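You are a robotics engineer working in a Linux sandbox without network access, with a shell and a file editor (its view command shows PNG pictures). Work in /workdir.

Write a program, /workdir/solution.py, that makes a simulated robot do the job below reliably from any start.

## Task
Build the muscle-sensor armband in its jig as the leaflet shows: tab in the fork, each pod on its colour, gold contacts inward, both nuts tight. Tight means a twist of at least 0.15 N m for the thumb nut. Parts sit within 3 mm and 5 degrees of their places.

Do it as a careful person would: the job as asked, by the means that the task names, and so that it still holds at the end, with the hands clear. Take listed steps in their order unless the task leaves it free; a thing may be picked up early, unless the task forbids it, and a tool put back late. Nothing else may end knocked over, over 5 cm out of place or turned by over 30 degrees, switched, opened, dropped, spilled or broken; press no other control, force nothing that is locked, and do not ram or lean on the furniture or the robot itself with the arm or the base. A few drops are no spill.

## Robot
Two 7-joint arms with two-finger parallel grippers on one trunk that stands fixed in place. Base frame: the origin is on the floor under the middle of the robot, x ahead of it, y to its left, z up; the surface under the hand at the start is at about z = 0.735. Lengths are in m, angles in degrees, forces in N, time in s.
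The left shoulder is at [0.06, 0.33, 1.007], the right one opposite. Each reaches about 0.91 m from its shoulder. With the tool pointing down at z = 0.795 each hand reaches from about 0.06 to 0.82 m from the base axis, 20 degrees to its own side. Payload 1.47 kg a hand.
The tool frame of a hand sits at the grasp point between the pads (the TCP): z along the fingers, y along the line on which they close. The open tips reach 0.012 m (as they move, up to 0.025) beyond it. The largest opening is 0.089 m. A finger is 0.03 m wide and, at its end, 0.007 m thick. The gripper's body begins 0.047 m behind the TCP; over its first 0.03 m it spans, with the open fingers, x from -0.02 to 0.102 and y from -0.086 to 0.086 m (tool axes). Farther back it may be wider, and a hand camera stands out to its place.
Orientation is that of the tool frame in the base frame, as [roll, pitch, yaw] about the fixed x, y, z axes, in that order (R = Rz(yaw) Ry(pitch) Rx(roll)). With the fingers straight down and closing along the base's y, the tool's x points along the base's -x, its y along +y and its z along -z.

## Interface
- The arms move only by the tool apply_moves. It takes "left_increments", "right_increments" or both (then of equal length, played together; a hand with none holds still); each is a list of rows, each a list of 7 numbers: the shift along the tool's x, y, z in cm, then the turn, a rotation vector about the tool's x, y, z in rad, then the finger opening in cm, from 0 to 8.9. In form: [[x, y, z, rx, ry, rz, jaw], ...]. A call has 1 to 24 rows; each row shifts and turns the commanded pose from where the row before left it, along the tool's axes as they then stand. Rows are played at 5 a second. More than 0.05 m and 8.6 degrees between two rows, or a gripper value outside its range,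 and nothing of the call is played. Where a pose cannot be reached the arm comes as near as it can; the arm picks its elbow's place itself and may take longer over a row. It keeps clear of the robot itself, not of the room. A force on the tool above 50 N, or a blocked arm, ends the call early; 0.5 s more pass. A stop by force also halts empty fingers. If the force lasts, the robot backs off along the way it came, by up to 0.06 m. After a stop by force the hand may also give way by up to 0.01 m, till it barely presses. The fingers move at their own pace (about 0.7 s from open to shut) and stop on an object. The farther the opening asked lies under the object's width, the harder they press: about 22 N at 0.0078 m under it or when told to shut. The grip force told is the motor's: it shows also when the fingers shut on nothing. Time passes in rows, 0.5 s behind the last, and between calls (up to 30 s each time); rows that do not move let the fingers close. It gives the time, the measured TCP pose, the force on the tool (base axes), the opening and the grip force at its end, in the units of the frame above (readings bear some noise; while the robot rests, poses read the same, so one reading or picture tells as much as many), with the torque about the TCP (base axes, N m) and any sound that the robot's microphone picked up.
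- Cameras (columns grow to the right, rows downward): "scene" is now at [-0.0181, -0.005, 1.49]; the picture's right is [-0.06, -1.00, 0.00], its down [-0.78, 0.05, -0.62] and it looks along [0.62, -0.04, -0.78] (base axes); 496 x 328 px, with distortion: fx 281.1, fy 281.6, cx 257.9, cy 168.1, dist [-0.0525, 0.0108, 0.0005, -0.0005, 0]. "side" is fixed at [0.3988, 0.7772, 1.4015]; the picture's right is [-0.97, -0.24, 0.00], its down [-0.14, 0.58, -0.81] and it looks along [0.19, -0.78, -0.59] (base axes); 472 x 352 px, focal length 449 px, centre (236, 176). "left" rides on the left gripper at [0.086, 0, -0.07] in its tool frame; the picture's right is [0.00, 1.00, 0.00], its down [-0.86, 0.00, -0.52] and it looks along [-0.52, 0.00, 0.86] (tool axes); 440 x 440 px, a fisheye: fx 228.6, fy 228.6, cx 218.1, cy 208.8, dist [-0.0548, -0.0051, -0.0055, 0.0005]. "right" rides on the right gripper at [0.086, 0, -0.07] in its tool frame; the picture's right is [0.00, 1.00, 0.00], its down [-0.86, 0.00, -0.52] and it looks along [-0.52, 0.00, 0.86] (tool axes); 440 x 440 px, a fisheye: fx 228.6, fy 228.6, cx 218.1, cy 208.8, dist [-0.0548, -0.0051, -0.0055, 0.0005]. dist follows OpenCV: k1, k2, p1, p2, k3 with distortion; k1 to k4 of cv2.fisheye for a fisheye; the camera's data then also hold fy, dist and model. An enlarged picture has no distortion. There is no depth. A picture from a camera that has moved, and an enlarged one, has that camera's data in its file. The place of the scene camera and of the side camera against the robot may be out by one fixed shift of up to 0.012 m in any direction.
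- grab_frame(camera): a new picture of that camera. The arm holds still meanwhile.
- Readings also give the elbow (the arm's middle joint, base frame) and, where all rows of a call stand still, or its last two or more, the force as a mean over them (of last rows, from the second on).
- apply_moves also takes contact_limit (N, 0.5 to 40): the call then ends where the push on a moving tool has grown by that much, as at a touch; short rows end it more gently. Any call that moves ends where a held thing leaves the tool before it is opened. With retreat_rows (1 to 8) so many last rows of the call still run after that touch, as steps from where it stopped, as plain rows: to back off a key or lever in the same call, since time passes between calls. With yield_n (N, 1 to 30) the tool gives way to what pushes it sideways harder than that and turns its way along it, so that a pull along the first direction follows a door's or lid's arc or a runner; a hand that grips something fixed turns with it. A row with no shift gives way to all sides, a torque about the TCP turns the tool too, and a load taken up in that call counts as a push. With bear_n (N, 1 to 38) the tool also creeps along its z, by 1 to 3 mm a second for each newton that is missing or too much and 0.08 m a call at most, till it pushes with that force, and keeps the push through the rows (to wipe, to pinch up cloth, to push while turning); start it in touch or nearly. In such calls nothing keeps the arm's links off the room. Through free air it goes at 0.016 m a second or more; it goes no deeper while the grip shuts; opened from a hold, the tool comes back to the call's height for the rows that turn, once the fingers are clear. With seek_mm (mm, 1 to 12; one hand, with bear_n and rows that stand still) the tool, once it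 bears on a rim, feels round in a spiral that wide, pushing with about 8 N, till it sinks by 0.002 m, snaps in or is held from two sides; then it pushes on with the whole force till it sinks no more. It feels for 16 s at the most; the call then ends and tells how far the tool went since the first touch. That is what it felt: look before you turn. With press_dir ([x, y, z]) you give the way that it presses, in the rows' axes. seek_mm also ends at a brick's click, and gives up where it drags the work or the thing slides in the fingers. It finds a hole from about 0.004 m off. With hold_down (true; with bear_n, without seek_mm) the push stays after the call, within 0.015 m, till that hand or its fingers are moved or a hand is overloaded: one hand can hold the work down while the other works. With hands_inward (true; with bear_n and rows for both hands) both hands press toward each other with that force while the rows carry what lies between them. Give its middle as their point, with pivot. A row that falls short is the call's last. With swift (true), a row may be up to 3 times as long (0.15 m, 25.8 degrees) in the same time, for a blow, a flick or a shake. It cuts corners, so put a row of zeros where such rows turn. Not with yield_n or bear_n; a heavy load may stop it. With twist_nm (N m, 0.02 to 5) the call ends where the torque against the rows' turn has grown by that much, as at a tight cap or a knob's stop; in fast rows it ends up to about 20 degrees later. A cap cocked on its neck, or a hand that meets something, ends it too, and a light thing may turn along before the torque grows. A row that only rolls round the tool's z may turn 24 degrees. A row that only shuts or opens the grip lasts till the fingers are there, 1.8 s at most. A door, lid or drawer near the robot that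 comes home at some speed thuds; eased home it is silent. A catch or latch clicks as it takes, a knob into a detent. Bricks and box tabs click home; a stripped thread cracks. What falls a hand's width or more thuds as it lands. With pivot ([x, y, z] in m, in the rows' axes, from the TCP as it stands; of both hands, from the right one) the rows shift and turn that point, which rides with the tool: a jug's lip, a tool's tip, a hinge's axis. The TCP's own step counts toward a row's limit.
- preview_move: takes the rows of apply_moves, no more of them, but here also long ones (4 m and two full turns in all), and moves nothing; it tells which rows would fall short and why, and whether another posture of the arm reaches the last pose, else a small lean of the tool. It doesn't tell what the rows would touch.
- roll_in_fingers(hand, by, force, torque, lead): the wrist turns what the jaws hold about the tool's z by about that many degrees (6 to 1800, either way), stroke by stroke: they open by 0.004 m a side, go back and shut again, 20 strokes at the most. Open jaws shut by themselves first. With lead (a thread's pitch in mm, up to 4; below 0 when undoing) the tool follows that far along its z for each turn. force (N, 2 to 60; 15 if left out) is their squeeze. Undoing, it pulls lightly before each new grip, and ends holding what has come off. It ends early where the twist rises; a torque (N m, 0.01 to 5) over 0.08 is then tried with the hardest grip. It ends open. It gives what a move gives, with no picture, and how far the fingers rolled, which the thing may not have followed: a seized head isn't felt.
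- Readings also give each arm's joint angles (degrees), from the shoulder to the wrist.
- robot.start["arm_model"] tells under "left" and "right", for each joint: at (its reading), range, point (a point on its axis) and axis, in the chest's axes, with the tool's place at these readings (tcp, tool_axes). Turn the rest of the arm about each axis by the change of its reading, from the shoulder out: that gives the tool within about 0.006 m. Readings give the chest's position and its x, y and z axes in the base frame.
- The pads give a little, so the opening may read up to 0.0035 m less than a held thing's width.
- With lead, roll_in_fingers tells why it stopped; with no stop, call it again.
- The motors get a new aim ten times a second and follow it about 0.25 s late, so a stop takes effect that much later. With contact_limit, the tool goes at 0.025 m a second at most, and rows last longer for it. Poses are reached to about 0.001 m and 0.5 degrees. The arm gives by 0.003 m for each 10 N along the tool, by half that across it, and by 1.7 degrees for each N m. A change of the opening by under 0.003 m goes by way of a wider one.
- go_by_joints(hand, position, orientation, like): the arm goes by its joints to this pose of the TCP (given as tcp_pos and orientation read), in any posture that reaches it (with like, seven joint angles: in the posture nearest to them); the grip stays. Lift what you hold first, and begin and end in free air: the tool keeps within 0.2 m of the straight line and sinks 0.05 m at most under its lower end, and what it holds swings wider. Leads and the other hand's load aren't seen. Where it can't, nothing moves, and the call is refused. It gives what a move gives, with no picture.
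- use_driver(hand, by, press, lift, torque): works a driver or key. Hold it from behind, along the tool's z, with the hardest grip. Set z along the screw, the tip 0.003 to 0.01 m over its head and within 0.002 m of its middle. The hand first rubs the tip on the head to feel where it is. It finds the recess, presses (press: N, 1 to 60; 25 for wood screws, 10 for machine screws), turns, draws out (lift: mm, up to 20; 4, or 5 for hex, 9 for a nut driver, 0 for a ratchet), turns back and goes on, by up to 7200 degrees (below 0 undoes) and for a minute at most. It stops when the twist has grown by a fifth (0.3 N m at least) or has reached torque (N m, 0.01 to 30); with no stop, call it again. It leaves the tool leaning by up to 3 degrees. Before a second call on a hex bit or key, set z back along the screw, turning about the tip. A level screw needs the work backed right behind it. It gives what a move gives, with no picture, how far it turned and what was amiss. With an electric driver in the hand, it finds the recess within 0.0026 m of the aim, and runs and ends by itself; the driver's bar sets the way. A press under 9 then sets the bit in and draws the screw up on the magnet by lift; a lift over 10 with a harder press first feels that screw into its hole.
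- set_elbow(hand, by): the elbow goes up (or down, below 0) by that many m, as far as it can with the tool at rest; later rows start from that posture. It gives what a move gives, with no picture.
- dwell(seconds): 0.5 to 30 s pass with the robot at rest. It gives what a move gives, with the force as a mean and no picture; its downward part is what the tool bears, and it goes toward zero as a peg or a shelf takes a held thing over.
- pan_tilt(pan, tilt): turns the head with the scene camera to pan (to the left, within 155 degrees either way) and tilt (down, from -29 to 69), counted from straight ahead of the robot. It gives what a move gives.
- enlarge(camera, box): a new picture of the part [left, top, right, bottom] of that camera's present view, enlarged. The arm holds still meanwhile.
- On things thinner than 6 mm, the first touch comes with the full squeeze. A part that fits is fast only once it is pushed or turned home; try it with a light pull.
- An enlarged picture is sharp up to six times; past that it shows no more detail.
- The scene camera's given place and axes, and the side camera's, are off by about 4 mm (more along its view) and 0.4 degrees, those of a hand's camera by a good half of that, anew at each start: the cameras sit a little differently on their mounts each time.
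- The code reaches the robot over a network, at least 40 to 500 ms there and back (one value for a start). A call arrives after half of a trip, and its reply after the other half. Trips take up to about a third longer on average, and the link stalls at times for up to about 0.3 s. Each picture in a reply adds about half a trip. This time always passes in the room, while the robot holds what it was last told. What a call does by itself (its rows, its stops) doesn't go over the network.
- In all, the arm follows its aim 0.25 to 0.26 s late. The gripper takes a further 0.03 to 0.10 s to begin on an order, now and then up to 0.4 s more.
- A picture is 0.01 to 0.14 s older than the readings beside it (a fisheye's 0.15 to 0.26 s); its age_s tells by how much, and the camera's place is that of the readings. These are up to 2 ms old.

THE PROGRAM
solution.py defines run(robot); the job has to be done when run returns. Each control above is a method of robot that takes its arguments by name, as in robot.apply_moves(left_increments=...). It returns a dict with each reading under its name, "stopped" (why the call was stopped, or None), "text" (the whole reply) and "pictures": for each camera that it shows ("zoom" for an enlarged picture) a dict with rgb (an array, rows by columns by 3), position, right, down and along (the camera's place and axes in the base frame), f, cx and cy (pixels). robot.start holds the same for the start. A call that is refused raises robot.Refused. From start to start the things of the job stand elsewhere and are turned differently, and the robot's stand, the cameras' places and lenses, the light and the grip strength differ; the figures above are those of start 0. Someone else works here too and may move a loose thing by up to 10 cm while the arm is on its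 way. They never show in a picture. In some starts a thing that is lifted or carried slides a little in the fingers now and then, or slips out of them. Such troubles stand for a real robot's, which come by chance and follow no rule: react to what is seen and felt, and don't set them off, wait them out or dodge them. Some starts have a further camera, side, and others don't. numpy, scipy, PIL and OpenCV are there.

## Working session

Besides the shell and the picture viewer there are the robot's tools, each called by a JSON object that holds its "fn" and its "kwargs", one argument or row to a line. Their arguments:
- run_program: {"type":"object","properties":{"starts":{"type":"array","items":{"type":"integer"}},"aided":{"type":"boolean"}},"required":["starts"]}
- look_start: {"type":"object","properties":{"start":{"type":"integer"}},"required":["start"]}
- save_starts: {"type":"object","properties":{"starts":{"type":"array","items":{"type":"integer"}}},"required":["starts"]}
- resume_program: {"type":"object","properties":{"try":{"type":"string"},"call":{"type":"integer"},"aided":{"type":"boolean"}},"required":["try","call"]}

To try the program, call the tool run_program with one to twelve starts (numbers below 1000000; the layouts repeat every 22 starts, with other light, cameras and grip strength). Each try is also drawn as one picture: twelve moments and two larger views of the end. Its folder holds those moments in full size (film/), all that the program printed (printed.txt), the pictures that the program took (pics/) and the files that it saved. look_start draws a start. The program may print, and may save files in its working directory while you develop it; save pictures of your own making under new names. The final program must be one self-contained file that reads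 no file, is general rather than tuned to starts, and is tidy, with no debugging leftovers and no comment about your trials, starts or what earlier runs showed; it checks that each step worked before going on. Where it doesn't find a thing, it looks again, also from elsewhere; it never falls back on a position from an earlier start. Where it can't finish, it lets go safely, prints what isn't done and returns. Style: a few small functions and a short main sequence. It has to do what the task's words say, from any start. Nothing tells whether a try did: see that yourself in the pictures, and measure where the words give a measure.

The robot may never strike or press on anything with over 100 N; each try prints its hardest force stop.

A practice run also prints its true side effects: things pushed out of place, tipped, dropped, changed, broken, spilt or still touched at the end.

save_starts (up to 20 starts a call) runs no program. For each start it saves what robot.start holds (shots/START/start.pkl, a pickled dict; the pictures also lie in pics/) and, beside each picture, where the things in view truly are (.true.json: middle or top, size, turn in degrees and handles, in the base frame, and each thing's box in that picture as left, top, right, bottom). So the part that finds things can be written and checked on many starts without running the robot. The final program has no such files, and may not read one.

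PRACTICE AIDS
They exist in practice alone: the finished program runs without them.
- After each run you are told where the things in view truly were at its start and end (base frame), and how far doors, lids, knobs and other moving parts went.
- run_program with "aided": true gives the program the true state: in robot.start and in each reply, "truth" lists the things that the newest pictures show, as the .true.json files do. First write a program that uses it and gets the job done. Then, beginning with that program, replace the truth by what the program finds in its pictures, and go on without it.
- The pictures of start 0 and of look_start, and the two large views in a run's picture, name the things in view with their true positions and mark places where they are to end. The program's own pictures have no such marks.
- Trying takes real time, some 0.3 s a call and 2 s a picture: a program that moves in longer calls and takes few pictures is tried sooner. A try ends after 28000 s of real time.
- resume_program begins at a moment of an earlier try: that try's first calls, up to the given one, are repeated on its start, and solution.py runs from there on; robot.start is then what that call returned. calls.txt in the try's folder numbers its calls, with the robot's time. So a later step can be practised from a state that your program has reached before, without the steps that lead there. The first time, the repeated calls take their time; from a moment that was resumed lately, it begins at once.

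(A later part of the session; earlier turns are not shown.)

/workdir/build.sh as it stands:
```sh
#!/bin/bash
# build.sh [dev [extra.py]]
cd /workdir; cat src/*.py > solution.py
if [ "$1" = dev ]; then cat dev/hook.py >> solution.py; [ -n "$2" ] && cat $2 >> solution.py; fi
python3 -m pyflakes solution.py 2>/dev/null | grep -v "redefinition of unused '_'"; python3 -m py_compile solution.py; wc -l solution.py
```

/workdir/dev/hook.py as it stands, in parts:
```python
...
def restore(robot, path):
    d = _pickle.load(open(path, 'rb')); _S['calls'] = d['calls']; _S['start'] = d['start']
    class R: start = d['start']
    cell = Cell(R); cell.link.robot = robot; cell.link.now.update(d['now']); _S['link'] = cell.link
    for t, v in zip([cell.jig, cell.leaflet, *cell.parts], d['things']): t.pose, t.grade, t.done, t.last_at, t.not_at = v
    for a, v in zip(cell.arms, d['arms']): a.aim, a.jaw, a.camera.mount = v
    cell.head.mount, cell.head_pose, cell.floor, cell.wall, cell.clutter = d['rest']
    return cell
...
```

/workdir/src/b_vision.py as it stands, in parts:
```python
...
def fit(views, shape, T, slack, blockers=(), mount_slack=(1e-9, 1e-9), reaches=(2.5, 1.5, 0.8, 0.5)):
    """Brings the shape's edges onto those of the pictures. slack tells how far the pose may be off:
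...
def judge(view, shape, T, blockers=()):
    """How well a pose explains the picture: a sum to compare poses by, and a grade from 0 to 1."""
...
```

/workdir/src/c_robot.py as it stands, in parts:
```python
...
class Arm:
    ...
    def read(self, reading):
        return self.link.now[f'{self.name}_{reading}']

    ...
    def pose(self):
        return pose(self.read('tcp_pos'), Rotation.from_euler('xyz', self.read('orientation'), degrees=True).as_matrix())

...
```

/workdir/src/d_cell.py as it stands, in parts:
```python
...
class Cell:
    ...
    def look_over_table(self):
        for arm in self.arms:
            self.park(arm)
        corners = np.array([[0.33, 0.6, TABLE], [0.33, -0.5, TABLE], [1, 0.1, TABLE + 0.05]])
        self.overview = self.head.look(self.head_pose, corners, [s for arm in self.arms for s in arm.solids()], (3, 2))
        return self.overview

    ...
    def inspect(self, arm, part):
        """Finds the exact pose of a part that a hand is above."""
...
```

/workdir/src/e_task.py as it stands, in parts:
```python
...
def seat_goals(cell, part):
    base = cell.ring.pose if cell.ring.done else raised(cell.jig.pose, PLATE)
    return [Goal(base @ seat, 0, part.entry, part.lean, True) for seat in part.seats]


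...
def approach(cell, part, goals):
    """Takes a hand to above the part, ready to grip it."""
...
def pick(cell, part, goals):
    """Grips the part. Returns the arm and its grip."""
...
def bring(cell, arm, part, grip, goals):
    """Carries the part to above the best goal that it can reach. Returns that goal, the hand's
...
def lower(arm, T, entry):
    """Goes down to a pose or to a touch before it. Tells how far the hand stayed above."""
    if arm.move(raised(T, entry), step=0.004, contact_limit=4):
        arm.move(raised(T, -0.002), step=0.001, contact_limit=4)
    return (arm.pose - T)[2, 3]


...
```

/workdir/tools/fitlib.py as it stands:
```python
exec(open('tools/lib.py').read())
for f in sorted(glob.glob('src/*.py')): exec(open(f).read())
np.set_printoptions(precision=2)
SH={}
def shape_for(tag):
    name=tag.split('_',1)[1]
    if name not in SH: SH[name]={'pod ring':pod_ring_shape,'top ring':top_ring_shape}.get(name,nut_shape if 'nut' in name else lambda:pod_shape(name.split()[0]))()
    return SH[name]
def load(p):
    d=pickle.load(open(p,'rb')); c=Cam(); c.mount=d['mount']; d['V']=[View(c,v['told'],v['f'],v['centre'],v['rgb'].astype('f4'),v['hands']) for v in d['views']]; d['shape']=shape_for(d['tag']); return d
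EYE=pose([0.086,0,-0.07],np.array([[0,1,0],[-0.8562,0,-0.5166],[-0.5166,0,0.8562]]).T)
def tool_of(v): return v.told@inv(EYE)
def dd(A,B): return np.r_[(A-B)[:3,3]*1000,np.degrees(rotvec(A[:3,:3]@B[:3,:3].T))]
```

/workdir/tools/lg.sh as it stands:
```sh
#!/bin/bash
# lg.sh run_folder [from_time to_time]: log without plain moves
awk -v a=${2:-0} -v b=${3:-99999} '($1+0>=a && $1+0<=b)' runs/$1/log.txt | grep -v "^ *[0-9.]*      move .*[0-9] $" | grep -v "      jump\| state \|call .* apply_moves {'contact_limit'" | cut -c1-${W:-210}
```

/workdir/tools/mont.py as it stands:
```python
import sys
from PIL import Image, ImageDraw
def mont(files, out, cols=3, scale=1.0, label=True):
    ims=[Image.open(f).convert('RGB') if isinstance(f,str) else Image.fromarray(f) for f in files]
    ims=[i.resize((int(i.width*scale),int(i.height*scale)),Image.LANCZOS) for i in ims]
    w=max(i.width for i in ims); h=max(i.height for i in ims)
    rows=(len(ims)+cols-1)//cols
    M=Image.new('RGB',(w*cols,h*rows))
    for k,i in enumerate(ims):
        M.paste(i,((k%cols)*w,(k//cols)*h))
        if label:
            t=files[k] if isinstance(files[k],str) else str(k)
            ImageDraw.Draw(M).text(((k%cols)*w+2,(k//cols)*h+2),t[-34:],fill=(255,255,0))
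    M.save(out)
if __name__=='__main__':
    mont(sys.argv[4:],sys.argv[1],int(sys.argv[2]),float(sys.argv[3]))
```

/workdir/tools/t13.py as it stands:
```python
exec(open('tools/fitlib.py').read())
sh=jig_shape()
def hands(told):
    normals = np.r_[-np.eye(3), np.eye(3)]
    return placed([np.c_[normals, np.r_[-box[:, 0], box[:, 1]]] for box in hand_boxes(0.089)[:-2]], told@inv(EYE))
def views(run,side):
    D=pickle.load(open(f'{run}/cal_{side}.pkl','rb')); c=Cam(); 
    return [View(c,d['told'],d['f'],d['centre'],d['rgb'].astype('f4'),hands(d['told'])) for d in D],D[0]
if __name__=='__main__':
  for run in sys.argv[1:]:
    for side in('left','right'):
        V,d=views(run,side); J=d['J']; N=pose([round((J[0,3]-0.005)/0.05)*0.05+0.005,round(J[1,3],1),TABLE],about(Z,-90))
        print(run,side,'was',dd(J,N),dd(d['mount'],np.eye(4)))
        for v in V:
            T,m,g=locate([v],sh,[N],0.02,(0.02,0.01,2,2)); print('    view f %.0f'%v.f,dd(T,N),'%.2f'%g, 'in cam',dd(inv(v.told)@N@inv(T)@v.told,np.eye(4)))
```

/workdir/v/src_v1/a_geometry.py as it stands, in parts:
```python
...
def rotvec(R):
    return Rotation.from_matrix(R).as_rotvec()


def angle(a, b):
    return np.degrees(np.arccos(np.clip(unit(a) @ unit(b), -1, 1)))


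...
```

```bash
cd /workdir && W=170 tools/lg.sh 013_start3 | grep -v "   plan\|RESULT\|lower: left -\|TRANSFER" | awk '{print}' | cut -c1-170 | head -120
```

```text
  60.0 calibrate left (655.7 101.1 735.0|yaw -89.9 tilt 0.0) mount [ 3.2 -2.2 -1.3] [-0.04, -0.11, 0.0] [('o001', '0.73'), ('o002', '0.65'), ('o003', '0.58'), ('o004', '0
 100.3 calibrate right (655.7 101.1 735.0|yaw -89.9 tilt 0.0) mount [-0.8  0.8 -3.1] [-0.08, 0.04, 0.07] [('o007', '0.53'), ('o008', '0.58'), ('o009', '0.57'), ('o010', '
 112.4 survey o011 real 338 total 512
 112.4   found pod ring 0.85 (610.1 303.2 735.0|yaw 0.0 tilt 0.0)
 112.4   found green pod 0.72 (566.8 484.9 735.0|yaw 37.6 tilt 0.0)
 112.4   found yellow pod 0.64 (741.3 69.4 735.0|yaw 15.7 tilt 0.0)
 112.4   found orange pod 0.75 (638.1 -299.3 735.0|yaw 136.6 tilt 0.0)
 112.4   found red pod 0.68 (775.3 125.2 735.0|yaw -99.0 tilt 0.0)
 112.4   found black pod 0.78 (470.8 43.4 735.0|yaw 81.9 tilt 0.0)
 112.4   found white pod 0.68 (585.9 35.5 735.0|yaw -22.0 tilt 0.0)
 112.4   found purple pod 0.84 (497.9 300.2 735.0|yaw -150.1 tilt 0.0)
 112.4   found blue pod 0.85 (434.0 -5.7 735.0|yaw 109.8 tilt 0.0)
 112.4   found top ring 0.91 (497.1 -121.4 735.0|yaw 90.2 tilt 0.0)
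 112.4   found first nut 0.88 (606.4 -60.3 735.0|yaw -1.0 tilt 0.0)
 112.4   found second nut 0.83 (771.9 -246.8 735.0|yaw -0.1 tilt 0.0)
 157.4   inspect white pod o012 g0.73 m86 (578.5 34.8 742.7|yaw -21.7 tilt 0.1) d[-7.4 -0.7  7.7] r[-0.   0.1  0.2]
 177.3   measure white pod o013 g0.59 m82 g0.59 m82 (491.1 126.3 821.5|yaw -0.2 tilt 2.3) in tool d[ 0.5 -0.3  0.6] r[-1.4  1.7  0. ]
 188.0      move 72 left 1 {'step': 0.001, 'contact_limit': 4} (490.5 123.9 785.6|yaw 0.2 tilt 2.1) d[-0.7 -0.2  0.8] r[-0.1  0.2  0. ] F [0.5, -0.7, -0.1] gap 16.9 23.2 
 198.9   inspect white pod o014 g0.70 m82 (488.7 125.9 734.5|yaw 0.1 tilt 0.2) d[-1.3 -0.1 -0.5] r[0.2 0.1 0.1]
 205.9 survey o015 real 24 total 634
 230.4   inspect yellow pod o016 g0.79 m81 (732.5 68.3 742.6|yaw -163.7 tilt 0.8) d[-8.8 -1.1  7.6] r[   1.1    0.4 -179.4]
 244.9    call 99 apply_moves {} stopped: stopped in row 6 (left hand): the held thing left the tool; the commanded pose is now the measured one | left joints allow a tur
 244.9      move 99 left 2 {'step': 0.015} (729.6 69.6 872.6|yaw 16.3 tilt 1.7) d[ 0.2 -0.2 -0.2] r[-0.2  0.  -0. ] F [-0.2, 0.0, 0.7] gap 7.6 0.1 ey 0.23 q3 0 q7 38 STOP
 244.9 TROUBLE the yellow pod is not in the fingers
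 251.9 survey o017 real 46 total 727
 251.9   found yellow pod 0.75 (779.1 7.7 744.3|yaw -134.9 tilt 90.0)
 272.9   inspect pod ring o018 g0.71 m676 (609.4 303.3 734.6|yaw -0.0 tilt 0.3) d[-0.7  0.1 -0.4] r[ 0.1  0.2 -0.1]
 296.8   measure pod ring o019 g0.79 m620 g0.79 m621 (657.4 102.3 822.9|yaw -89.7 tilt 0.2) in tool d[-0.5 -1.9 -0.2] r[-0.1 -0.1 -0.1]
 310.7      move 126 left 1 {'step': 0.001, 'contact_limit': 4} (705.9 116.5 771.6|yaw -71.9 tilt 0.4) d[0.5 0.4 2.5] r[0.  0.  0.2] F [-1.0, 0.4, 1.5] gap 18.3 23.6 ey 0
 310.7   lower: left 0.5
 322.3   inspect pod ring o020 g0.64 m657 (656.0 101.0 743.0|yaw -89.7 tilt 0.1) d[ 0.3 -0.1 -0. ] r[ 0.1 -0.   0.2]
 332.8 survey o021 real 20 total 831
 352.3   inspect green pod o022 g0.77 m87 (566.7 485.1 734.8|yaw 37.7 tilt 0.3) d[-0.   0.2 -0.2] r[-0.2  0.2  0.1]
 367.9 TROUBLE the green pod is not in the fingers
 373.6 survey o023 real 19 total 893
 373.6   found green pod 0.72 (605.0 434.1 744.3|yaw -142.9 tilt 90.0)
 398.7   inspect green pod o024 g0.77 m118 (604.8 435.1 743.9|yaw -142.5 tilt 89.6) d[-0.1  1.  -0.4] r[0.1 0.5 0.4]
 423.3   measure green pod o025 g0.76 m133 g0.77 m140 (687.5 142.8 823.9|yaw -33.9 tilt 1.4) in tool d[-0.2  1.2  1.2] r[-1.3  0.5 -1.7]
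 433.2      move 180 left 1 {'step': 0.001, 'contact_limit': 4} (697.3 161.1 808.7|yaw 51.5 tilt 29.7) d[ 0.2  0.7 10.4] r[ 0. -0.  0.] F [-0.6, -0.1, -0.3] gap 26.1 22.9
 433.2   lower: left 8.4
 436.9   measure green pod o026 g0.79 m140 g0.79 m140 (687.8 143.9 824.3|yaw -35.8 tilt 1.9) in tool d[ 0.1  0.6 -0.1] r[ 0.1 -0.7  0. ]
 447.2      move 186 left 1 {'step': 0.001, 'contact_limit': 4} (698.4 160.1 808.8|yaw 52.1 tilt 29.4) d[ 1.4  0.1 10.2] r[ 0.1  0.1 -0.1] F [1.2, 0.3, 0.5] gap 26.1 22.4
 447.2   lower: left 8.2
 451.5   measure green pod o027 g0.77 m136 g0.63 m118 (685.6 146.1 823.7|yaw -35.2 tilt 1.4) in tool d[-0.1 -0.2 -0.3] r[-0.3  0.5 -0.4]
 461.4      move 192 left 1 {'step': 0.001, 'contact_limit': 4} (699.3 161.7 808.9|yaw 51.0 tilt 29.7) d[ 1.7  0.2 11. ] r[-0.1 -0.   0. ] F [-0.7, 0.1, 0.6] gap 26.1 22.
 461.4   lower: left 9.0
 466.6   measure green pod o028 g0.76 m135 g0.78 m136 (685.5 144.5 825.8|yaw -35.4 tilt 2.4) in tool d[-0.  -0.2 -0.4] r[-0.1  0.4 -0.2]
 477.8   lower: left 0.0
 488.2   inspect green pod o029 g0.79 m126 (686.6 143.5 744.0|yaw -37.2 tilt 0.1) d[-0.4 -0.6  0.2] r[-0.2 -0.1 -1.4]
 496.5 survey o030 real 16 total 1036
 514.7   inspect yellow pod o031 g0.82 m130 (741.8 46.1 743.5|yaw 44.3 tilt 89.7) d[-37.3  38.4  -0.8] r[ -0.2  -0.8 179.2]
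 523.9 survey o032 real 11 total 1072
 543.7   inspect yellow pod o033 g0.82 m151 (742.4 45.8 742.4|yaw -136.0 tilt 89.9) d[ 0.6 -0.3 -1.1] r[ 125.  -128.7   -0.4]
 564.3   measure yellow pod o034 g0.69 m103 g0.69 m106 (521.0 206.9 839.4|yaw 89.8 tilt 89.5) in tool d[ 0.4 -1.1  0.4] r[ 0.1 -0.4  0.3]
 585.5   inspect yellow pod o035 g0.87 m134 (521.4 205.4 742.6|yaw -90.2 tilt 89.9) d[ 0.4 -0.6  0.1] r[180.   -0.3  -0.2]
 592.2 survey o036 real 14 total 1156
 611.0   inspect yellow pod o037 g0.85 m170 (520.9 205.9 743.5|yaw 89.6 tilt 89.9) d[-0.5  0.5  0.9] r[-179.7    0.9   -0. ]
 633.4   measure yellow pod o038 g0.85 m208 g0.85 m208 (411.0 98.9 824.0|yaw -134.9 tilt 1.8) in tool d[0.3 1.2 0.5] r[-0.9 -1.4  0.8]
 654.5   inspect yellow pod o039 g0.86 m195 (410.2 97.9 734.7|yaw -134.9 tilt 0.3) d[ 0.2 -0.1 -0.3] r[ 0.2 -0.2  0.1]
 661.4 survey o040 real 17 total 1244
 682.4   inspect yellow pod o041 g0.77 m82 (411.0 97.0 735.2|yaw -134.9 tilt 0.2) d[ 0.8 -0.9  0.5] r[-0.3  0.3  0. ]
 702.2   measure yellow pod o042 g0.73 m83 g0.72 m84 (708.8 117.2 820.7|yaw -72.1 tilt 1.4) in tool d[-1.   1.6  1.3] r[0.3 1.4 0.2]
 724.3   inspect yellow pod o043 g0.72 m71 (706.6 118.0 744.1|yaw -71.8 tilt 0.2) d[0.3 0.3 0.4] r[-0.2 -0.1 -0.1]
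 733.8 survey o044 real 22 total 1362
 753.8   inspect orange pod o045 g0.75 m69 (637.4 -300.0 735.3|yaw 136.0 tilt 0.2) d[-0.7 -0.7  0.4] r[-0.2 -0.1 -0.6]
 776.0   measure orange pod o046 g0.76 m95 g0.76 m95 (705.6 85.4 824.3|yaw -108.0 tilt 1.2) in tool d[0.8 0.2 1.5] r[-0.2  0.9 -0.1]
 787.8      move 346 right 1 {'step': 0.001, 'contact_limit': 4} (702.9 77.8 793.0|yaw 72.4 tilt 14.8) d[-0.2 -0.5  1.6] r[ 0.   0.2 -0.1] F [-0.6, 1.2, 1.2] gap 16.8 21.
 798.1   inspect orange pod o047 g0.78 m70 (706.6 85.6 744.1|yaw -107.8 tilt 0.3) d[0.1 0.7 0.4] r[-0.2 -0.3 -0. ]
 806.9 survey o048 real 17 total 1479
 827.8   inspect red pod o049 g0.69 m64 (775.3 125.0 734.1|yaw -101.3 tilt 0.6) d[ 0.1 -0.2 -0.9] r[-0.1 -0.6 -2.3]
 849.9   measure red pod o050 g0.86 m104 g0.86 m105 (493.1 205.6 823.2|yaw -90.3 tilt 0.3) in tool d[-0.7  0.7  0.2] r[-0.2  0.3  0.2]
 870.9   inspect red pod o051 g0.79 m76 (493.7 205.8 734.8|yaw -90.3 tilt 0.2) d[-0.3 -0.2 -0.2] r[ 0.1  0.2 -0.3]
 878.3 survey o052 real 22 total 1589
 900.1   inspect red pod o053 g0.77 m87 (494.3 205.7 734.9|yaw -90.5 tilt 0.0) d[ 0.7 -0.1  0.1] r[-0.  -0.2 -0.2]
 918.4   measure red pod o054 g0.73 m88 g0.73 m90 (686.2 58.1 820.9|yaw -143.8 tilt 1.2) in tool d[-0.1 -0.5  0.8] r[0.3 1.3 0.4]
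 929.4      move 412 left 1 {'step': 0.001, 'contact_limit': 4} (683.8 56.1 794.1|yaw 36.6 tilt 1.1) d[-0.1 -0.1  1.9] r[0.1 0.1 0. ] F [-0.4, 0.4, 0.9] gap 16.8 21.7 ey 
 940.1   inspect red pod o055 g0.76 m76 (687.2 57.6 743.1|yaw -143.6 tilt 0.3) d[-0.2 -0.7 -0.5] r[-0.1  0.3  0.2]
 947.0 survey o056 real 13 total 1680
 965.1   inspect black pod o057 g0.78 m90 (470.7 43.8 734.5|yaw 81.6 tilt 0.3) d[-0.1  0.4 -0.5] r[-0.  -0.3 -0.3]
 984.4   measure black pod o058 g0.81 m89 g0.82 m90 (625.6 58.1 821.1|yaw 144.6 tilt 2.1) in tool d[ 0.9 -0.6  1. ] r[-0.6  2.1 -0.3]
1006.3   inspect black pod o059 g0.71 m76 (624.0 57.3 743.9|yaw 144.3 tilt 0.5) d[-1.1 -0.7  0.3] r[-0.5 -0.3  0. ]
1013.5 survey o060 real 18 total 1778
1033.5   inspect white pod o061 g0.73 m84 (488.8 125.9 734.5|yaw 0.0 tilt 0.2) d[ 0.1 -0.  -0. ] r[-0.  -0.1 -0.1]
1055.0   measure white pod o062 g0.77 m117 g0.78 m118 (606.5 84.9 822.4|yaw 108.4 tilt 1.5) in tool d[ 0.3  1.  -0.1] r[-0.5  1.3 -0.3]
1066.1      move 478 left 1 {'step': 0.001, 'contact_limit': 4} (605.8 84.6 794.1|yaw 108.2 tilt 1.4) d[-0.2  0.1  2.1] r[-0.1 -0.2  0.1] F [-0.2, -0.5, 0.2] gap 16.6 22.
1066.1   lower: left 0.1
1077.0   inspect white pod o063 g0.81 m98 (605.6 84.1 743.5|yaw 108.4 tilt 0.3) d[-0.1 -0.3 -0.2] r[-0.1  0.3  0.2]
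1088.6 survey o064 real 25 total 1914
1108.0   inspect purple pod o065 g0.71 m74 (497.4 300.1 735.3|yaw -151.9 tilt 0.5) d[-0.6 -0.   0.3] r[-0.2  0.4 -1.7]
1128.1   measure purple pod o066 g0.81 m98 g0.82 m98 (606.7 118.7 821.2|yaw 72.5 tilt 2.2) in tool d[-1.9 -0.4  1.2] r[-0.6  2.2 -0.1]
1133.7   measure purple pod o067 g0.77 m89 g0.77 m90 (490.3 69.4 822.0|yaw 89.9 tilt 0.0) in tool d[ 0.4 -0.4  0.6] r[ 0.1 -0.1 -0.1]
1144.6      move 514 left 1 {'step': 0.001, 'contact_limit': 4} (488.0 67.3 786.3|yaw -90.4 tilt 2.4) d[-1.4  0.5  1.8] r[ 0.  -0.  -0.2] F [1.1, -0.2, -0.6] gap 16.9 22.
1155.2   inspect purple pod o068 g0.80 m95 (488.2 70.9 734.6|yaw 89.7 tilt 0.2) d[-1.8  0.9 -0.4] r[ 0.1 -0.2 -0.3]
1162.6 survey o069 real 17 total 2028
1186.4   inspect purple pod o070 g0.79 m92 (488.3 70.3 734.6|yaw 89.6 tilt 0.2) d[ 0.1 -0.6 -0.1] r[-0.3  0.1 -0.1]
1205.8   measure purple pod o071 g0.81 m122 g0.81 m122 (606.0 116.9 821.7|yaw 72.8 tilt 1.7) in tool d[0.5 0.3 0.5] r[ 0.3  1.8 -0.3]
1227.7   inspect purple pod o072 g0.76 m89 (606.0 116.9 743.7|yaw 72.1 tilt 0.5) d[ 0.4 -0.2  0.1] r[-0.6  0.1 -0.2]
1236.8 survey o073 real 19 total 2155
1259.7   inspect blue pod o074 g0.78 m88 (433.5 -5.7 734.3|yaw 108.8 tilt 0.2) d[-0.6 -0.1 -0.7] r[-0.1 -0.1 -1. ]
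1281.8   measure blue pod o075 g0.73 m81 g0.72 m82 (625.2 144.3 821.4|yaw 36.1 tilt 1.1) in tool d[-0.7  0.5  0.2] r[-0.5  0.9  0.2]
1291.9      move 580 left 1 {'step': 0.001, 'contact_limit': 4} (627.7 144.4 799.9|yaw -143.7 tilt 1.1) d[0.1 0.1 7.2] r[-0.3  0.1 -0.1] F [-1.0, -0.8, -0.3] gap 16.8 22.
1291.9   lower: left 5.2
1295.9   measure blue pod o076 g0.73 m82 g0.75 m85 (624.2 143.4 819.4|yaw 36.1 tilt 0.6) in tool d[-0.3 -0.4  3. ] r[ 0.3 -0.5  0.1]
1317.5   inspect blue pod o077 g0.79 m82 (625.3 143.8 743.0|yaw 36.5 tilt 0.3) d[ 0.6  0.1 -0.8] r[ 0.1 -0.1  0.2]
1324.7 survey o078 real 14 total 2297
1341.0   inspect top ring o079 g0.80 m416 (496.4 -122.0 735.1|yaw 90.2 tilt 0.2) d[-0.7 -0.6  0.1] r[-0.2  0.1 -0. ]
1359.6   measure top ring o080 g0.83 m377 g0.83 m377 (655.2 102.2 822.8|yaw 90.8 tilt 0.3) in tool d[-1.3 -0.4  0.1] r[ 0.1 -0.1 -0.7]
1371.8   lower: left 0.4
1382.7   inspect top ring o081 g0.84 m454 (655.6 101.1 789.0|yaw 90.3 tilt 0.1) d[-0.4  0.2 -0.5] r[-0.1  0.2  0. ]
1392.0 survey o082 real 22 total 2425
1411.7   inspect first nut o083 g0.83 m61 (605.8 -60.5 735.2|yaw -0.2 tilt 0.8) d[-0.6 -0.2  0.2] r[-0.6 -0.6  0.8]
1430.7   measure first nut o084 g0.62 m34 g0.62 m34 (655.9 48.6 821.9|yaw 0.5 tilt 0.8) in tool d[-0.6 -0.5  0.2] r[ 0.3 -0.9 -0.2]
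1437.9      move 653 right 1 {'step': 0.001, 'contact_limit': 4} (657.9 45.2 839.1|yaw 0.0 tilt 0.9) d[ 0.6 -1.3 11.2] r[ 0.1 -0.1 -0. ] F [-0.8, 0.3, -0.3] gap 22.1 23.1
1437.9   lower: left 9.2
1442.5   measure first nut o085 g0.64 m37 g0.64 m37 (656.4 47.8 821.9|yaw 0.7 tilt 0.4) in tool d[-0.2  0.2  0.4] r[ 0.1 -0.1 -0.4]
1449.8      move 660 right 1 {'step': 0.001, 'contact_limit': 4} (657.6 46.9 838.6|yaw -0.5 tilt 0.8) d[ 0.1  0.1 10.4] r[ 0.3  0.1 -0.1] F [-0.4, -0.6, 0.1] gap 22.1 23.
1449.8   lower: left 8.4
1468.9    call 661 roll_in_fingers {'hand': 'right', 'by': 1800, 'force': 15, 'torque': 0.25, 'lead': 0.8} stopped: the grip shut on nothing | fingers rolled: 130.0 / str
1479.4   inspect first nut o086 g0.23 m-12 g0.38 m12 g0.35 m6 g0.38 m5 (674.7 85.8 800.0|yaw 26.0 tilt 56.0) d[18.4 37.9  0.6] r[-41.  -38.4  10.6]
1479.4 TROUBLE the first nut is not where it seemed to be
```

```bash
cd /workdir && cat tools/lib.py; echo ----; cat tools/t16.py; echo ----; cat tools/t12.py; ls shots/2 shots/2/pics; python3 -c "
import json;d=json.load(open('/workdir/shots/2/pics/000_scene.true.json'));print(str(d)[:600])"; head -2 runs/013_start2/log.txt | cut -c1-300;  grep calibrate runs/013_start*/log.txt | cut -c1-400
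```

```text
import pickle,sys,json,glob,os,time,numpy as np,cv2
sys.path.insert(0,'/workdir/tools')
from mont import mont
np.set_printoptions(suppress=True,precision=3,linewidth=190)
class Cam:
    def __init__(s): s.mount=np.eye(4)
def draw(v,items,scale=2,box=None):
    im=cv2.resize((255*(np.clip(v.rgb,0,255)/255.)**0.8).astype('u1'),None,fx=scale,fy=scale,interpolation=cv2.INTER_CUBIC)
    for it in items:
        (_,uv,_,_),_=v.outline(it[0],it[1],it[2] if len(it)>2 else ())
        for u in np.round((uv+0.5)*scale-0.5).astype(int): im[u[1]:u[1]+1+(scale>1.4),u[0]:u[0]+1+(scale>1.4)]=(255,0,255)
    return im
def truth(s):
    T=json.load(open(f'/workdir/shots/{s}/pics/000_scene.true.json'))['things']
    return T
----
exec(open('tools/t13.py').read().split("if __name__")[0])
R=(6,4,3,2,1.5,1,0.8,0.5,0.5)
for run in sorted(glob.glob('runs/012_*'))+sorted(glob.glob('runs/011_start[23]')):
  for ms in ((0.003,0.4),(0.002,0.1),(0.001,0.05)):
    out=[]
    for i,side in enumerate(('left','right')):
        V,d=views(run,side); V=V[:6-2*i]
        if i==0: J=d['J']; N=pose([round((J[0,3]-0.005)/0.05)*0.05+0.005,round(J[1,3],1),TABLE],about(Z,-90)); out.append(str(dd(J,N)[[0,1,5]]))
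        J=fit(V,sh,J,(0.02,0.0002,0.005,2) if i==0 else (1e-5,1e-5,1e-3,1e-3),(),ms,(10,8)+R)
        out.append('%s %s g%.2f'%(side[0],dd(V[0].camera.mount,np.eye(4)),np.mean([judge(v,sh,J)[1] for v in V])))
    print(run[5:],dd(J,N)[[0,1,2,5]],*out)
----
exec(open('tools/fitlib.py').read())
for p in sys.argv[1:]:
    d=load(p); sh=d['shape']; print(p,d['tag'],'mount',dd(d['mount'],np.eye(4)))
    for v in d['V']:
        T,m,g=locate([v],sh,[d['T']],0.01,FREE,d['blockers'])
        print('  ',v.rgb.shape,'f %.0f'%v.f,v.centre,tool_of(v)[:3,3]*1000,dd(T,d['T']),'g %.2f'%g,'joint %.2f'%judge(v,sh,d['T'],d['blockers'])[1])
shots/2:
pics
start.pkl

shots/2/pics:
000_left.json
000_left.png
000_left.true.json
000_right.json
000_right.png
000_right.true.json
000_scene.json
000_scene.png
000_scene.true.json
000_side.json
000_side.png
000_side.true.json
{'time_s': 0.0, 'things': [{'name': 'pod ring', 'centre': [0.595, 0.452, 0.768], 'size': [0.124, 0.146, 0.065], 'yaw': -37.0, 'tilt': 0, 'foot_top_z': [0.735, 0.8], 'box': [191, 126, 219, 154]}, {'name': 'top ring', 'centre': [0.461, 0.123, 0.74], 'size': [0.124, 0.13, 0.01], 'yaw': -136.0, 'tilt': 0, 'foot_top_z': [0.735, 0.745], 'box': [252, 170, 285, 198]}, {'name': 'sensor pod', 'centre': [0.626, 0.321, 0.762], 'size': [0.026, 0.017, 0.054], 'yaw': 153.0, 'tilt': 0, 'foot_top_z': [0.735, 0.789], 'box': [231, 134, 238, 145]}, {'name': 'sensor pod', 'centre': [0.653, -0.074, 0.762], 'size': 
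   5.5      jump 1 left (270.0 450.0 1020.0|yaw 0.0 tilt 0.0) d[-0.2 -0.1  0.3] r[ 0.   0.2 -0.1] elbow [-0.0995, 0.239, 1.2427]
   9.2      jump 2 right (270.0 -330.0 1020.0|yaw 0.0 tilt 0.0) d[ 0.2 -0.1  0.1] r[0.1 0.  0.1] elbow [-0.1541, -0.3295, 1.2127]
runs/013_start1/log.txt:  56.8 calibrate left (705.2 100.4 735.2|yaw -90.0 tilt 0.0) mount [-0.1 -2.1 -0.1] [0.05, -0.0, 0.04] [('o001', '0.65'), ('o002', '0.70'), ('o003', '0.62'), ('o004', '0.59'), ('o005', '0.57'), ('o006', '0.56')] leaflet (882.3 61.1 735.0|yaw -86.2 tilt 0.6)
runs/013_start1/log.txt:  98.0 calibrate right (705.2 100.4 735.2|yaw -90.0 tilt 0.0) mount [-0.7  1.7 -7.6] [0.09, 0.06, -0.17] [('o007', '0.55'), ('o008', '0.60'), ('o009', '0.63'), ('o010', '0.52')] leaflet (863.5 53.6 735.2|yaw -86.3 tilt 0.6)
runs/013_start2/log.txt:  59.9 calibrate left (654.2 199.9 735.0|yaw -90.1 tilt 0.0) mount [-2.2 -1.2 -0. ] [-0.18, 0.04, 0.07] [('o001', '0.67'), ('o002', '0.68'), ('o003', '0.56'), ('o004', '0.54'), ('o005', '0.47'), ('o006', '0.60')] leaflet (812.3 237.5 735.0|yaw -90.1 tilt 0.4)
runs/013_start2/log.txt:  99.2 calibrate right (654.2 199.9 735.0|yaw -90.1 tilt 0.0) mount [ 0.2 -0.5 -1.7] [-0.13, -0.25, -0.02] [('o007', '0.57'), ('o008', '0.56'), ('o009', '0.46'), ('o010', '0.49')] leaflet (809.3 225.6 735.0|yaw -90.5 tilt 0.4)
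runs/013_start3/log.txt:  60.0 calibrate left (655.7 101.1 735.0|yaw -89.9 tilt 0.0) mount [ 3.2 -2.2 -1.3] [-0.04, -0.11, 0.0] [('o001', '0.73'), ('o002', '0.65'), ('o003', '0.58'), ('o004', '0.53'), ('o005', '0.57'), ('o006', '0.57')] leaflet (818.7 102.9 735.0|yaw -89.1 tilt 0.5)
runs/013_start3/log.txt: 100.3 calibrate right (655.7 101.1 735.0|yaw -89.9 tilt 0.0) mount [-0.8  0.8 -3.1] [-0.08, 0.04, 0.07] [('o007', '0.53'), ('o008', '0.58'), ('o009', '0.57'), ('o010', '0.61')] leaflet (814.4 99.1 735.0|yaw -89.2 tilt 0.5)
runs/013_start4/log.txt:  53.3 calibrate left (656.0 99.9 735.0|yaw -89.9 tilt 0.0) mount [ 2.  -0.2  2.9] [0.04, 0.06, -0.09] [('o001', '0.69'), ('o002', '0.69'), ('o003', '0.50'), ('o004', '0.51'), ('o005', '0.58'), ('o006', '0.56')] leaflet (814.2 71.0 734.9|yaw -91.6 tilt 0.4)
runs/013_start4/log.txt:  90.9 calibrate right (656.0 99.9 735.0|yaw -89.9 tilt 0.0) mount [ 1.5  2.1 -0.9] [0.0, 0.26, -0.09] [('o007', '0.53'), ('o008', '0.54'), ('o009', '0.60'), ('o010', '0.62')] leaflet (808.9 76.0 734.9|yaw -91.2 tilt 0.4)
```

```bash
cd /workdir && python3 tools/mont.py v/m1.jpg 3 1 runs/013_start2/o00[1-6]*.jpg
```

```text
(no output)
```

View /workdir/v/m1.jpg

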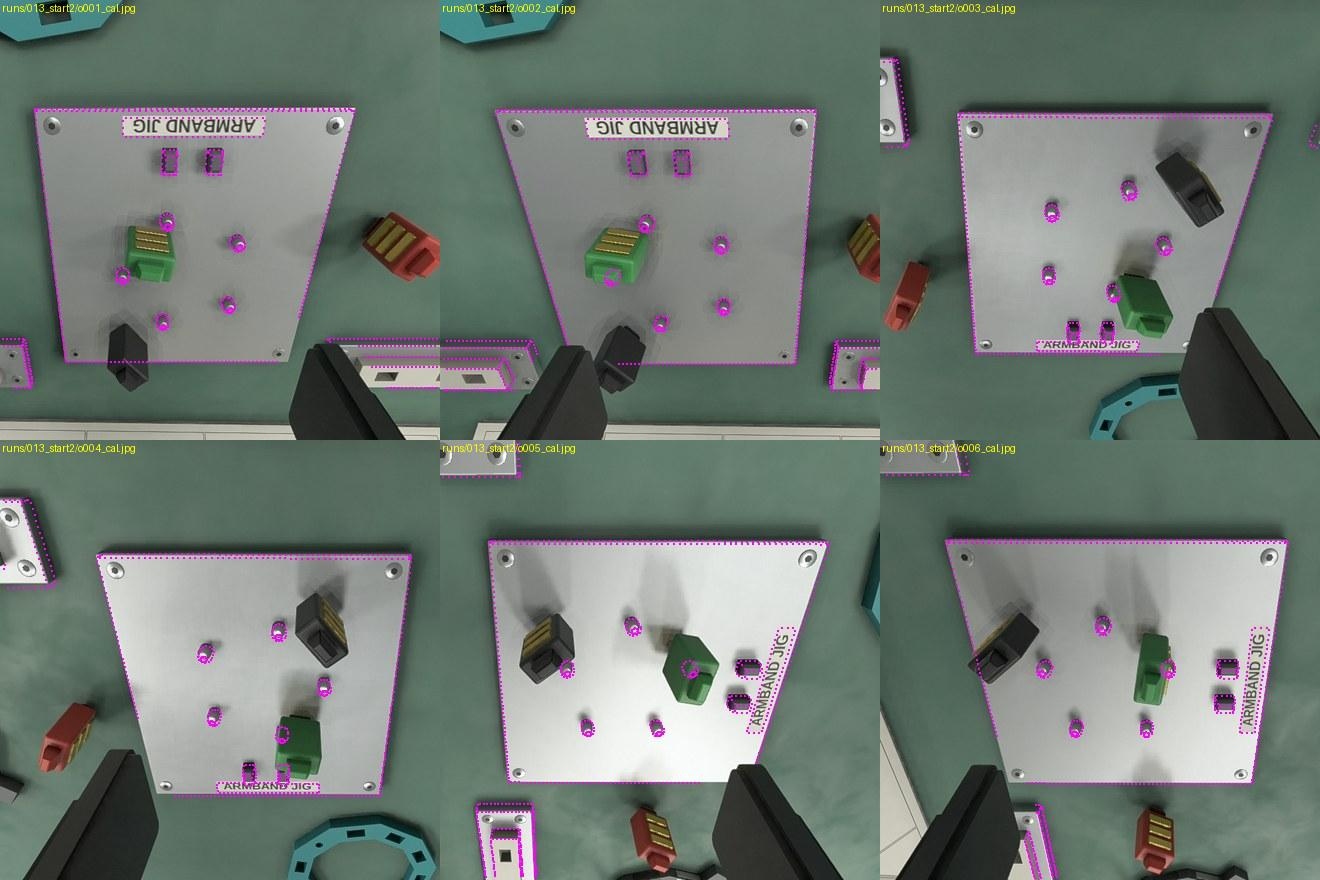

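```bash
cd /workdir && cat tools/t13.py; export OMP_NUM_THREADS=1; cat > tools/t17.py <<'EOF'
exec(open('tools/t13.py').read().split("if __name__")[0])
for run in sorted(glob.glob('runs/013_*')):
  for side in ('left','right'):
    V,d=views(run,side); V[0].camera.mount=d['mount']; J=d['J']
    print(run,side,dd(d['mount'],np.eye(4)))
    for v in V:
        T=fit([v],sh,J,(0.02,0.02,3,2),(),reaches=(3,2,1.5,1,0.8,0.5,0.5))
        t=tool_of(v)
        print('   tool',(t[:3,3]*1000).round(0),'yaw %4.0f tilt %3.0f'%(np.degrees(np.arctan2(t[1,0],t[0,0])),angle(t[:3,2],-Z)),dd(T,J),'%.2f -> %.2f'%(judge(v,sh,J)[1],judge(v,sh,T)[1]))
EOF
python3 tools/t17.py
```

```text
exec(open('tools/fitlib.py').read())
sh=jig_shape()
def hands(told):
    normals = np.r_[-np.eye(3), np.eye(3)]
    return placed([np.c_[normals, np.r_[-box[:, 0], box[:, 1]]] for box in hand_boxes(0.089)[:-2]], told@inv(EYE))
def views(run,side):
    D=pickle.load(open(f'{run}/cal_{side}.pkl','rb')); c=Cam(); 
    return [View(c,d['told'],d['f'],d['centre'],d['rgb'].astype('f4'),hands(d['told'])) for d in D],D[0]
if __name__=='__main__':
  for run in sys.argv[1:]:
    for side in('left','right'):
        V,d=views(run,side); J=d['J']; N=pose([round((J[0,3]-0.005)/0.05)*0.05+0.005,round(J[1,3],1),TABLE],about(Z,-90))
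        print(run,side,'was',dd(J,N),dd(d['mount'],np.eye(4)))
        for v in V:
            T,m,g=locate([v],sh,[N],0.02,(0.02,0.01,2,2)); print('    view f %.0f'%v.f,dd(T,N),'%.2f'%g, 'in cam',dd(inv(v.told)@N@inv(T)@v.told,np.eye(4)))
runs/013_start1 left [-0.07 -2.07 -0.06  0.05 -0.    0.04]
   tool [676.  67. 897.] yaw -180 tilt   0 [ 0.09  0.15 -0.08 -0.06  0.36  0.17] 0.65 -> 0.72
   tool [676. 148. 898.] yaw -180 tilt   0 [-0.05  0.13 -0.06 -0.02  0.33 -0.11] 0.71 -> 0.75
   tool [735. 159. 901.] yaw    0 tilt  15 [ 0.13 -0.08 -0.05 -0.08  0.2  -0.01] 0.62 -> 0.65
   tool [733.  81. 907.] yaw    0 tilt  15 [ 0.03  0.27  0.58  0.01 -0.11  0.13] 0.59 -> 0.62
   tool [684. 156. 897.] yaw   90 tilt   0 [-0.03 -0.93  0.1   0.6  -0.13  0.23] 0.57 -> 0.70
   tool [747. 160. 895.] yaw   90 tilt   0 [-0.04  0.03  0.11  0.05  0.2  -0.03] 0.56 -> 0.57
runs/013_start1 right [-0.72  1.69 -7.6   0.09  0.06 -0.17]
   tool [625.  40. 874.] yaw  179 tilt  15 [-0.95  0.26  0.03 -0.18  0.36  0.3 ] 0.55 -> 0.78
   tool [623. 118. 887.] yaw  179 tilt  15 [-0.52  0.73 -0.05 -0.1   0.35  0.25] 0.60 -> 0.73
   tool [683.  94. 908.] yaw   -4 tilt  30 [-0.42  0.25 -0.25 -0.11 -0.07  0.22] 0.63 -> 0.73
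   tool [688.  17. 886.] yaw   -4 tilt  30 [-0.53  0.9  -0.74 -0.2  -0.12  0.16] 0.52 -> 0.72
runs/013_start2 left [-2.21 -1.22 -0.04 -0.18  0.04  0.07]
   tool [609. 171. 897.] yaw  180 tilt   0 [-0.2   0.45  0.36  0.18  0.01  0.19] 0.67 -> 0.71
   tool [608. 251. 897.] yaw  180 tilt   0 [-0.5   0.15  0.53 -0.1  -0.09 -0.16] 0.68 -> 0.68
   tool [704. 250. 896.] yaw    0 tilt   0 [-0.08 -0.25 -0.78 -0.49 -0.43  0.32] 0.56 -> 0.65
   tool [705. 170. 897.] yaw    0 tilt   0 [-0.05 -0.14 -0.57 -0.24 -0.69  0.28] 0.55 -> 0.64
   tool [696. 162. 896.] yaw  -90 tilt   0 [ 0.47  0.39 -0.53  0.01  0.18  0.09] 0.47 -> 0.56
   tool [617. 162. 896.] yaw  -90 tilt   0 [ 0.05  0.   -0.3  -0.17 -0.34 -0.12] 0.60 -> 0.64
runs/013_start2 right [ 0.2  -0.48 -1.66 -0.13 -0.25 -0.02]
   tool [578. 135. 875.] yaw  179 tilt  15 [-0.43 -0.92  1.72 -0.3  -0.22 -0.04] 0.57 -> 0.74
   tool [575. 213. 889.] yaw  179 tilt  15 [-0.62 -0.54  1.87 -0.01 -0.21 -0.04] 0.56 -> 0.67
   tool [639. 183. 907.] yaw   -4 tilt  30 [ 0.64 -0.86  1.12  0.22 -0.14  0.16] 0.46 -> 0.63
   tool [644. 108. 879.] yaw   -4 tilt  30 [ 0.66  0.07  0.35 -0.17  0.19  0.12] 0.49 -> 0.56
runs/013_start3 left [ 3.17 -2.25 -1.28 -0.04 -0.11  0.  ]
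   tool [610.  65. 896.] yaw -180 tilt   0 [ 0.   -0.17  0.21  0.01  0.18 -0.04] 0.73 -> 0.74
   tool [612. 144. 897.] yaw -180 tilt   0 [-0.01  0.01  0.17 -0.07  0.22 -0.21] 0.65 -> 0.69
   tool [710. 146. 897.] yaw    0 tilt   0 [ 0.06 -0.02 -0.04  0.07 -0.09  0.06] 0.58 -> 0.57
   tool [711.  65. 897.] yaw    0 tilt   0 [-0.06 -0.04 -0.04  0.14 -0.04 -0.01] 0.53 -> 0.53
   tool [701.  55. 897.] yaw  -90 tilt   0 [-0.    0.   -0.18  0.18  0.11  0.03] 0.57 -> 0.58
   tool [621.  58. 897.] yaw  -90 tilt   0 [-0.1   0.11 -0.13  0.21 -0.05  0.11] 0.57 -> 0.59
runs/013_start3 right [-0.84  0.75 -3.13 -0.08  0.04  0.07]
   tool [606.  62. 897.] yaw  180 tilt   0 [-0.53  0.56  0.18  0.34  0.45  0.1 ] 0.53 -> 0.74
   tool [597. 132. 896.] yaw  180 tilt   0 [-0.21  0.29  0.1   0.36  0.78  0.  ] 0.58 -> 0.71
   tool [671. 119. 908.] yaw   -1 tilt  15 [-0.24  0.11 -0.04 -0.44  0.36  0.06] 0.57 -> 0.64
   tool [671.  41. 895.] yaw   -1 tilt  15 [ 0.01  0.11  0.13 -0.21 -0.03  0.02] 0.61 -> 0.62
runs/013_start4 left [ 2.03 -0.24  2.94  0.04  0.06 -0.09]
   tool [613.  56. 897.] yaw  180 tilt   0 [ 0.67  0.12 -0.1   0.02  0.23  0.07] 0.69 -> 0.71
   tool [612. 137. 897.] yaw  180 tilt   0 [-0.02 -0.12  0.   -0.19  0.1  -0.23] 0.69 -> 0.71
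   tool [711. 135. 896.] yaw   -0 tilt   0 [-0.01 -0.14 -0.13  0.01 -0.01  0.08] 0.50 -> 0.52
   tool [712.  54. 896.] yaw   -0 tilt   0 [-0.28  0.2  -0.29  0.05  0.11  0.01] 0.51 -> 0.53
   tool [700.  46. 897.] yaw  -90 tilt   0 [-0.    0.08 -0.3   0.16  0.04  0.02] 0.58 -> 0.58
   tool [620.  46. 896.] yaw  -90 tilt   0 [-0.02 -0.13 -0.16  0.19 -0.03  0.02] 0.56 -> 0.59
runs/013_start4 right [ 1.48  2.12 -0.94  0.    0.26 -0.09]
   tool [608.  61. 896.] yaw  180 tilt   0 [0.06 0.81 0.24 0.06 0.48 0.01] 0.54 -> 0.69
   tool [598. 131. 896.] yaw  180 tilt   0 [-0.15  0.45  0.81 -0.13  0.26 -0.32] 0.54 -> 0.63
   tool [672. 116. 908.] yaw   -1 tilt  15 [ 0.03  0.28  0.39 -0.21  0.02  0.03] 0.60 -> 0.62
   tool [674.  37. 896.] yaw   -1 tilt  15 [ 0.08  0.03  0.34 -0.2  -0.17 -0.04] 0.62 -> 0.63
```

```bash
cd /workdir && ls runs/013_start4/ | grep -v "^o0" ; grep " state \|TRANSFER" runs/013_start4/log.txt | cut -c1-120; sed -n 1,6p runs/013_start4/calls.txt | cut -c1-200;  sed -n 118,126p runs/013_start4/calls.txt | cut -c1-200; W=170 tools/lg.sh 013_start4 0 900| grep "lower\|TROU"
```

```text
cal_left.pkl
cal_right.pkl
calls.txt
film
film.png
log.txt
pics
printed.txt
solution.py
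state_0047.pkl
state_0080.pkl
state_0113.pkl
state_0146.pkl
state_0179.pkl
state_0212.pkl
state_0245.pkl
state_0278.pkl
state_0311.pkl
state_0350.pkl
state_0383.pkl
state_0416.pkl
state_0449.pkl
state_0472.pkl
state_0505.pkl
state_0538.pkl
state_0574.pkl
  90.9 state 47
 102.9 TRANSFER yellow pod aside (561.3 69.4 743.0|yaw 31.5 tilt 0.0)
 179.3 state 80
 186.4 TRANSFER white pod aside (693.2 103.1 743.0|yaw -54.6 tilt 0.0)
 239.9 state 113
 247.6 TRANSFER pod ring seat (631.1 284.9 735.0|yaw -69.0 tilt 0.0)
 306.1 state 146
 316.7 TRANSFER green pod seat (704.2 494.9 735.0|yaw 33.0 tilt 0.0)
 368.0 state 179
 375.9 TRANSFER yellow pod seat (490.9 51.4 735.2|yaw 42.5 tilt 0.1)
 436.2 state 212
 443.3 TRANSFER orange pod seat (633.6 -291.3 735.0|yaw 107.0 tilt 0.0)
 503.2 state 245
 509.9 TRANSFER red pod seat (766.3 1.3 735.0|yaw 53.7 tilt 0.0)
 565.6 state 278
 571.5 TRANSFER red pod seat (490.1 53.9 734.8|yaw 45.5 tilt 0.2)
 626.1 state 311
 632.3 TRANSFER black pod seat (608.0 -353.0 735.0|yaw -30.8 tilt 0.0)
 696.7 state 350
 703.8 TRANSFER white pod seat (499.4 -29.6 734.6|yaw -44.7 tilt 0.1)
 764.6 state 383
 774.2 TRANSFER purple pod seat (500.7 202.6 735.0|yaw 66.3 tilt 0.0)
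 830.7 state 416
 837.6 TRANSFER blue pod seat (474.2 -255.3 735.0|yaw -136.4 tilt 0.0)
 893.3 state 449
 899.9 TRANSFER top ring seat (642.7 -61.5 735.0|yaw 27.2 tilt 0.0)
 936.5 state 472
 936.5 TRANSFER top ring seat (650.9 -56.1 735.0|yaw 5.1 tilt 0.0)
 993.4 state 505
1001.8 TRANSFER first nut seat (815.1 -260.5 735.0|yaw -0.4 tilt 0.0)
1050.1 state 538
1053.5 TRANSFER first nut seat (500.5 50.1 735.8|yaw 0.3 tilt 0.8)
1254.4 state 574
1258.9 TRANSFER second nut seat (475.8 -123.6 735.0|yaw 1.3 tilt 0.0)
1 4.6 s go_by_joints
2 8.6 s go_by_joints
3 9.8 s pan_tilt
4 9.9 s grab_frame
5 10.2 s enlarge
6 10.4 s enlarge
118 248.4 s enlarge
119 248.6 s enlarge
120 248.8 s enlarge
121 256.4 s go_by_joints
122 258.7 s apply_moves
123 260.4 s dwell
124 260.5 s enlarge
125 262.3 s apply_moves
126 263.9 s dwell
 170.2   lower: left -0.3
 230.6   lower: left -1.6
 296.7   lower: left -0.3
 358.8   lower: left 0.2
 427.4   lower: left 0.4
 494.1   lower: left 0.8
 556.6   lower: left -1.8
 617.2   lower: left 0.1
 673.7   lower: left 6.1
 687.7   lower: left 0.5
 755.5   lower: left 1.0
 821.4   lower: left -0.5
 884.1   lower: left 3.0
```

```bash
cd /workdir && cat > dev/x4.py <<'EOF'

def txt(r): return ' / '.join(l for l in r['text'].split('\n') if not l.startswith(('left_', 'right_', 'chest', 'head', 'time', 'left j', 'right j')))
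def still(arm, n=2, **k):
    r = arm.link('apply_moves', **{f'{arm.name}_increments': [[0, 0, 0, 0, 0, 0, arm.jaw * 100]] * n}, **k)
    arm.aim = arm.pose
    return r
def run(robot):
    cell = restore(robot, '/workdir/runs/013_start4/state_0146.pkl')
    cell.look_over_table()
    part = cell.parts[1]; goals = seat_goals(cell, part)
    cell.inspect(approach(cell, part, goals)[0], part)
    arm, grip = pick(cell, part, goals)
    for mode, dx, dy in [('seek', 0, 0), ('seek', 1, 0), ('seek', 1.7, 0), ('seek', 3, 0), ('seek', 0, 1.7), ('seek', 0, -3), ('seek', -3, 2), ('yield', 1.2, 0), ('yield', 0, 1.2), ('yield', -1.8, 0), ('bear', 1.2, 0), ('bear', 0, 1.2), ('bear', -1.8, 0), ('seek', -4, 0)]:
        goal, T, grip = bring(cell, arm, part, grip, goals)
        P = pose(goal.pose[:3, :3] @ [dx / 1000, dy / 1000, 0]) @ T
        left = lower(arm, P, goal.entry)
        t0 = arm.link.now['time_s']; before = arm.pose
        down = (arm.pose[:3, :3].T @ -Z).tolist()
        k = dict(seek=dict(bear_n=10, seek_mm=5, press_dir=down), bear=dict(bear_n=10, press_dir=down)).get(mode, dict(bear_n=10, yield_n=1, press_dir=down))
        try:
            r = still(arm, 2 if mode == 'seek' else 10, **k)
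        except Trouble as e:
            print(mode, e); continue
        R = goal.pose[:3, :3].T
        print(mode, dx, dy, 'left %.1f' % (left * 1000), 'at', R @ (before - T)[:3, 3] * 1000, '->', R @ (arm.pose - T)[:3, 3] * 1000, 'rot', np.degrees(rotvec(arm.pose[:3, :3] @ T[:3, :3].T)), 'F', arm.read('force'), 't %.1f' % (arm.link.now['time_s'] - t0), txt(r))
EOF
./build.sh dev dev/x4.py
```

```text
1363 solution.py
```

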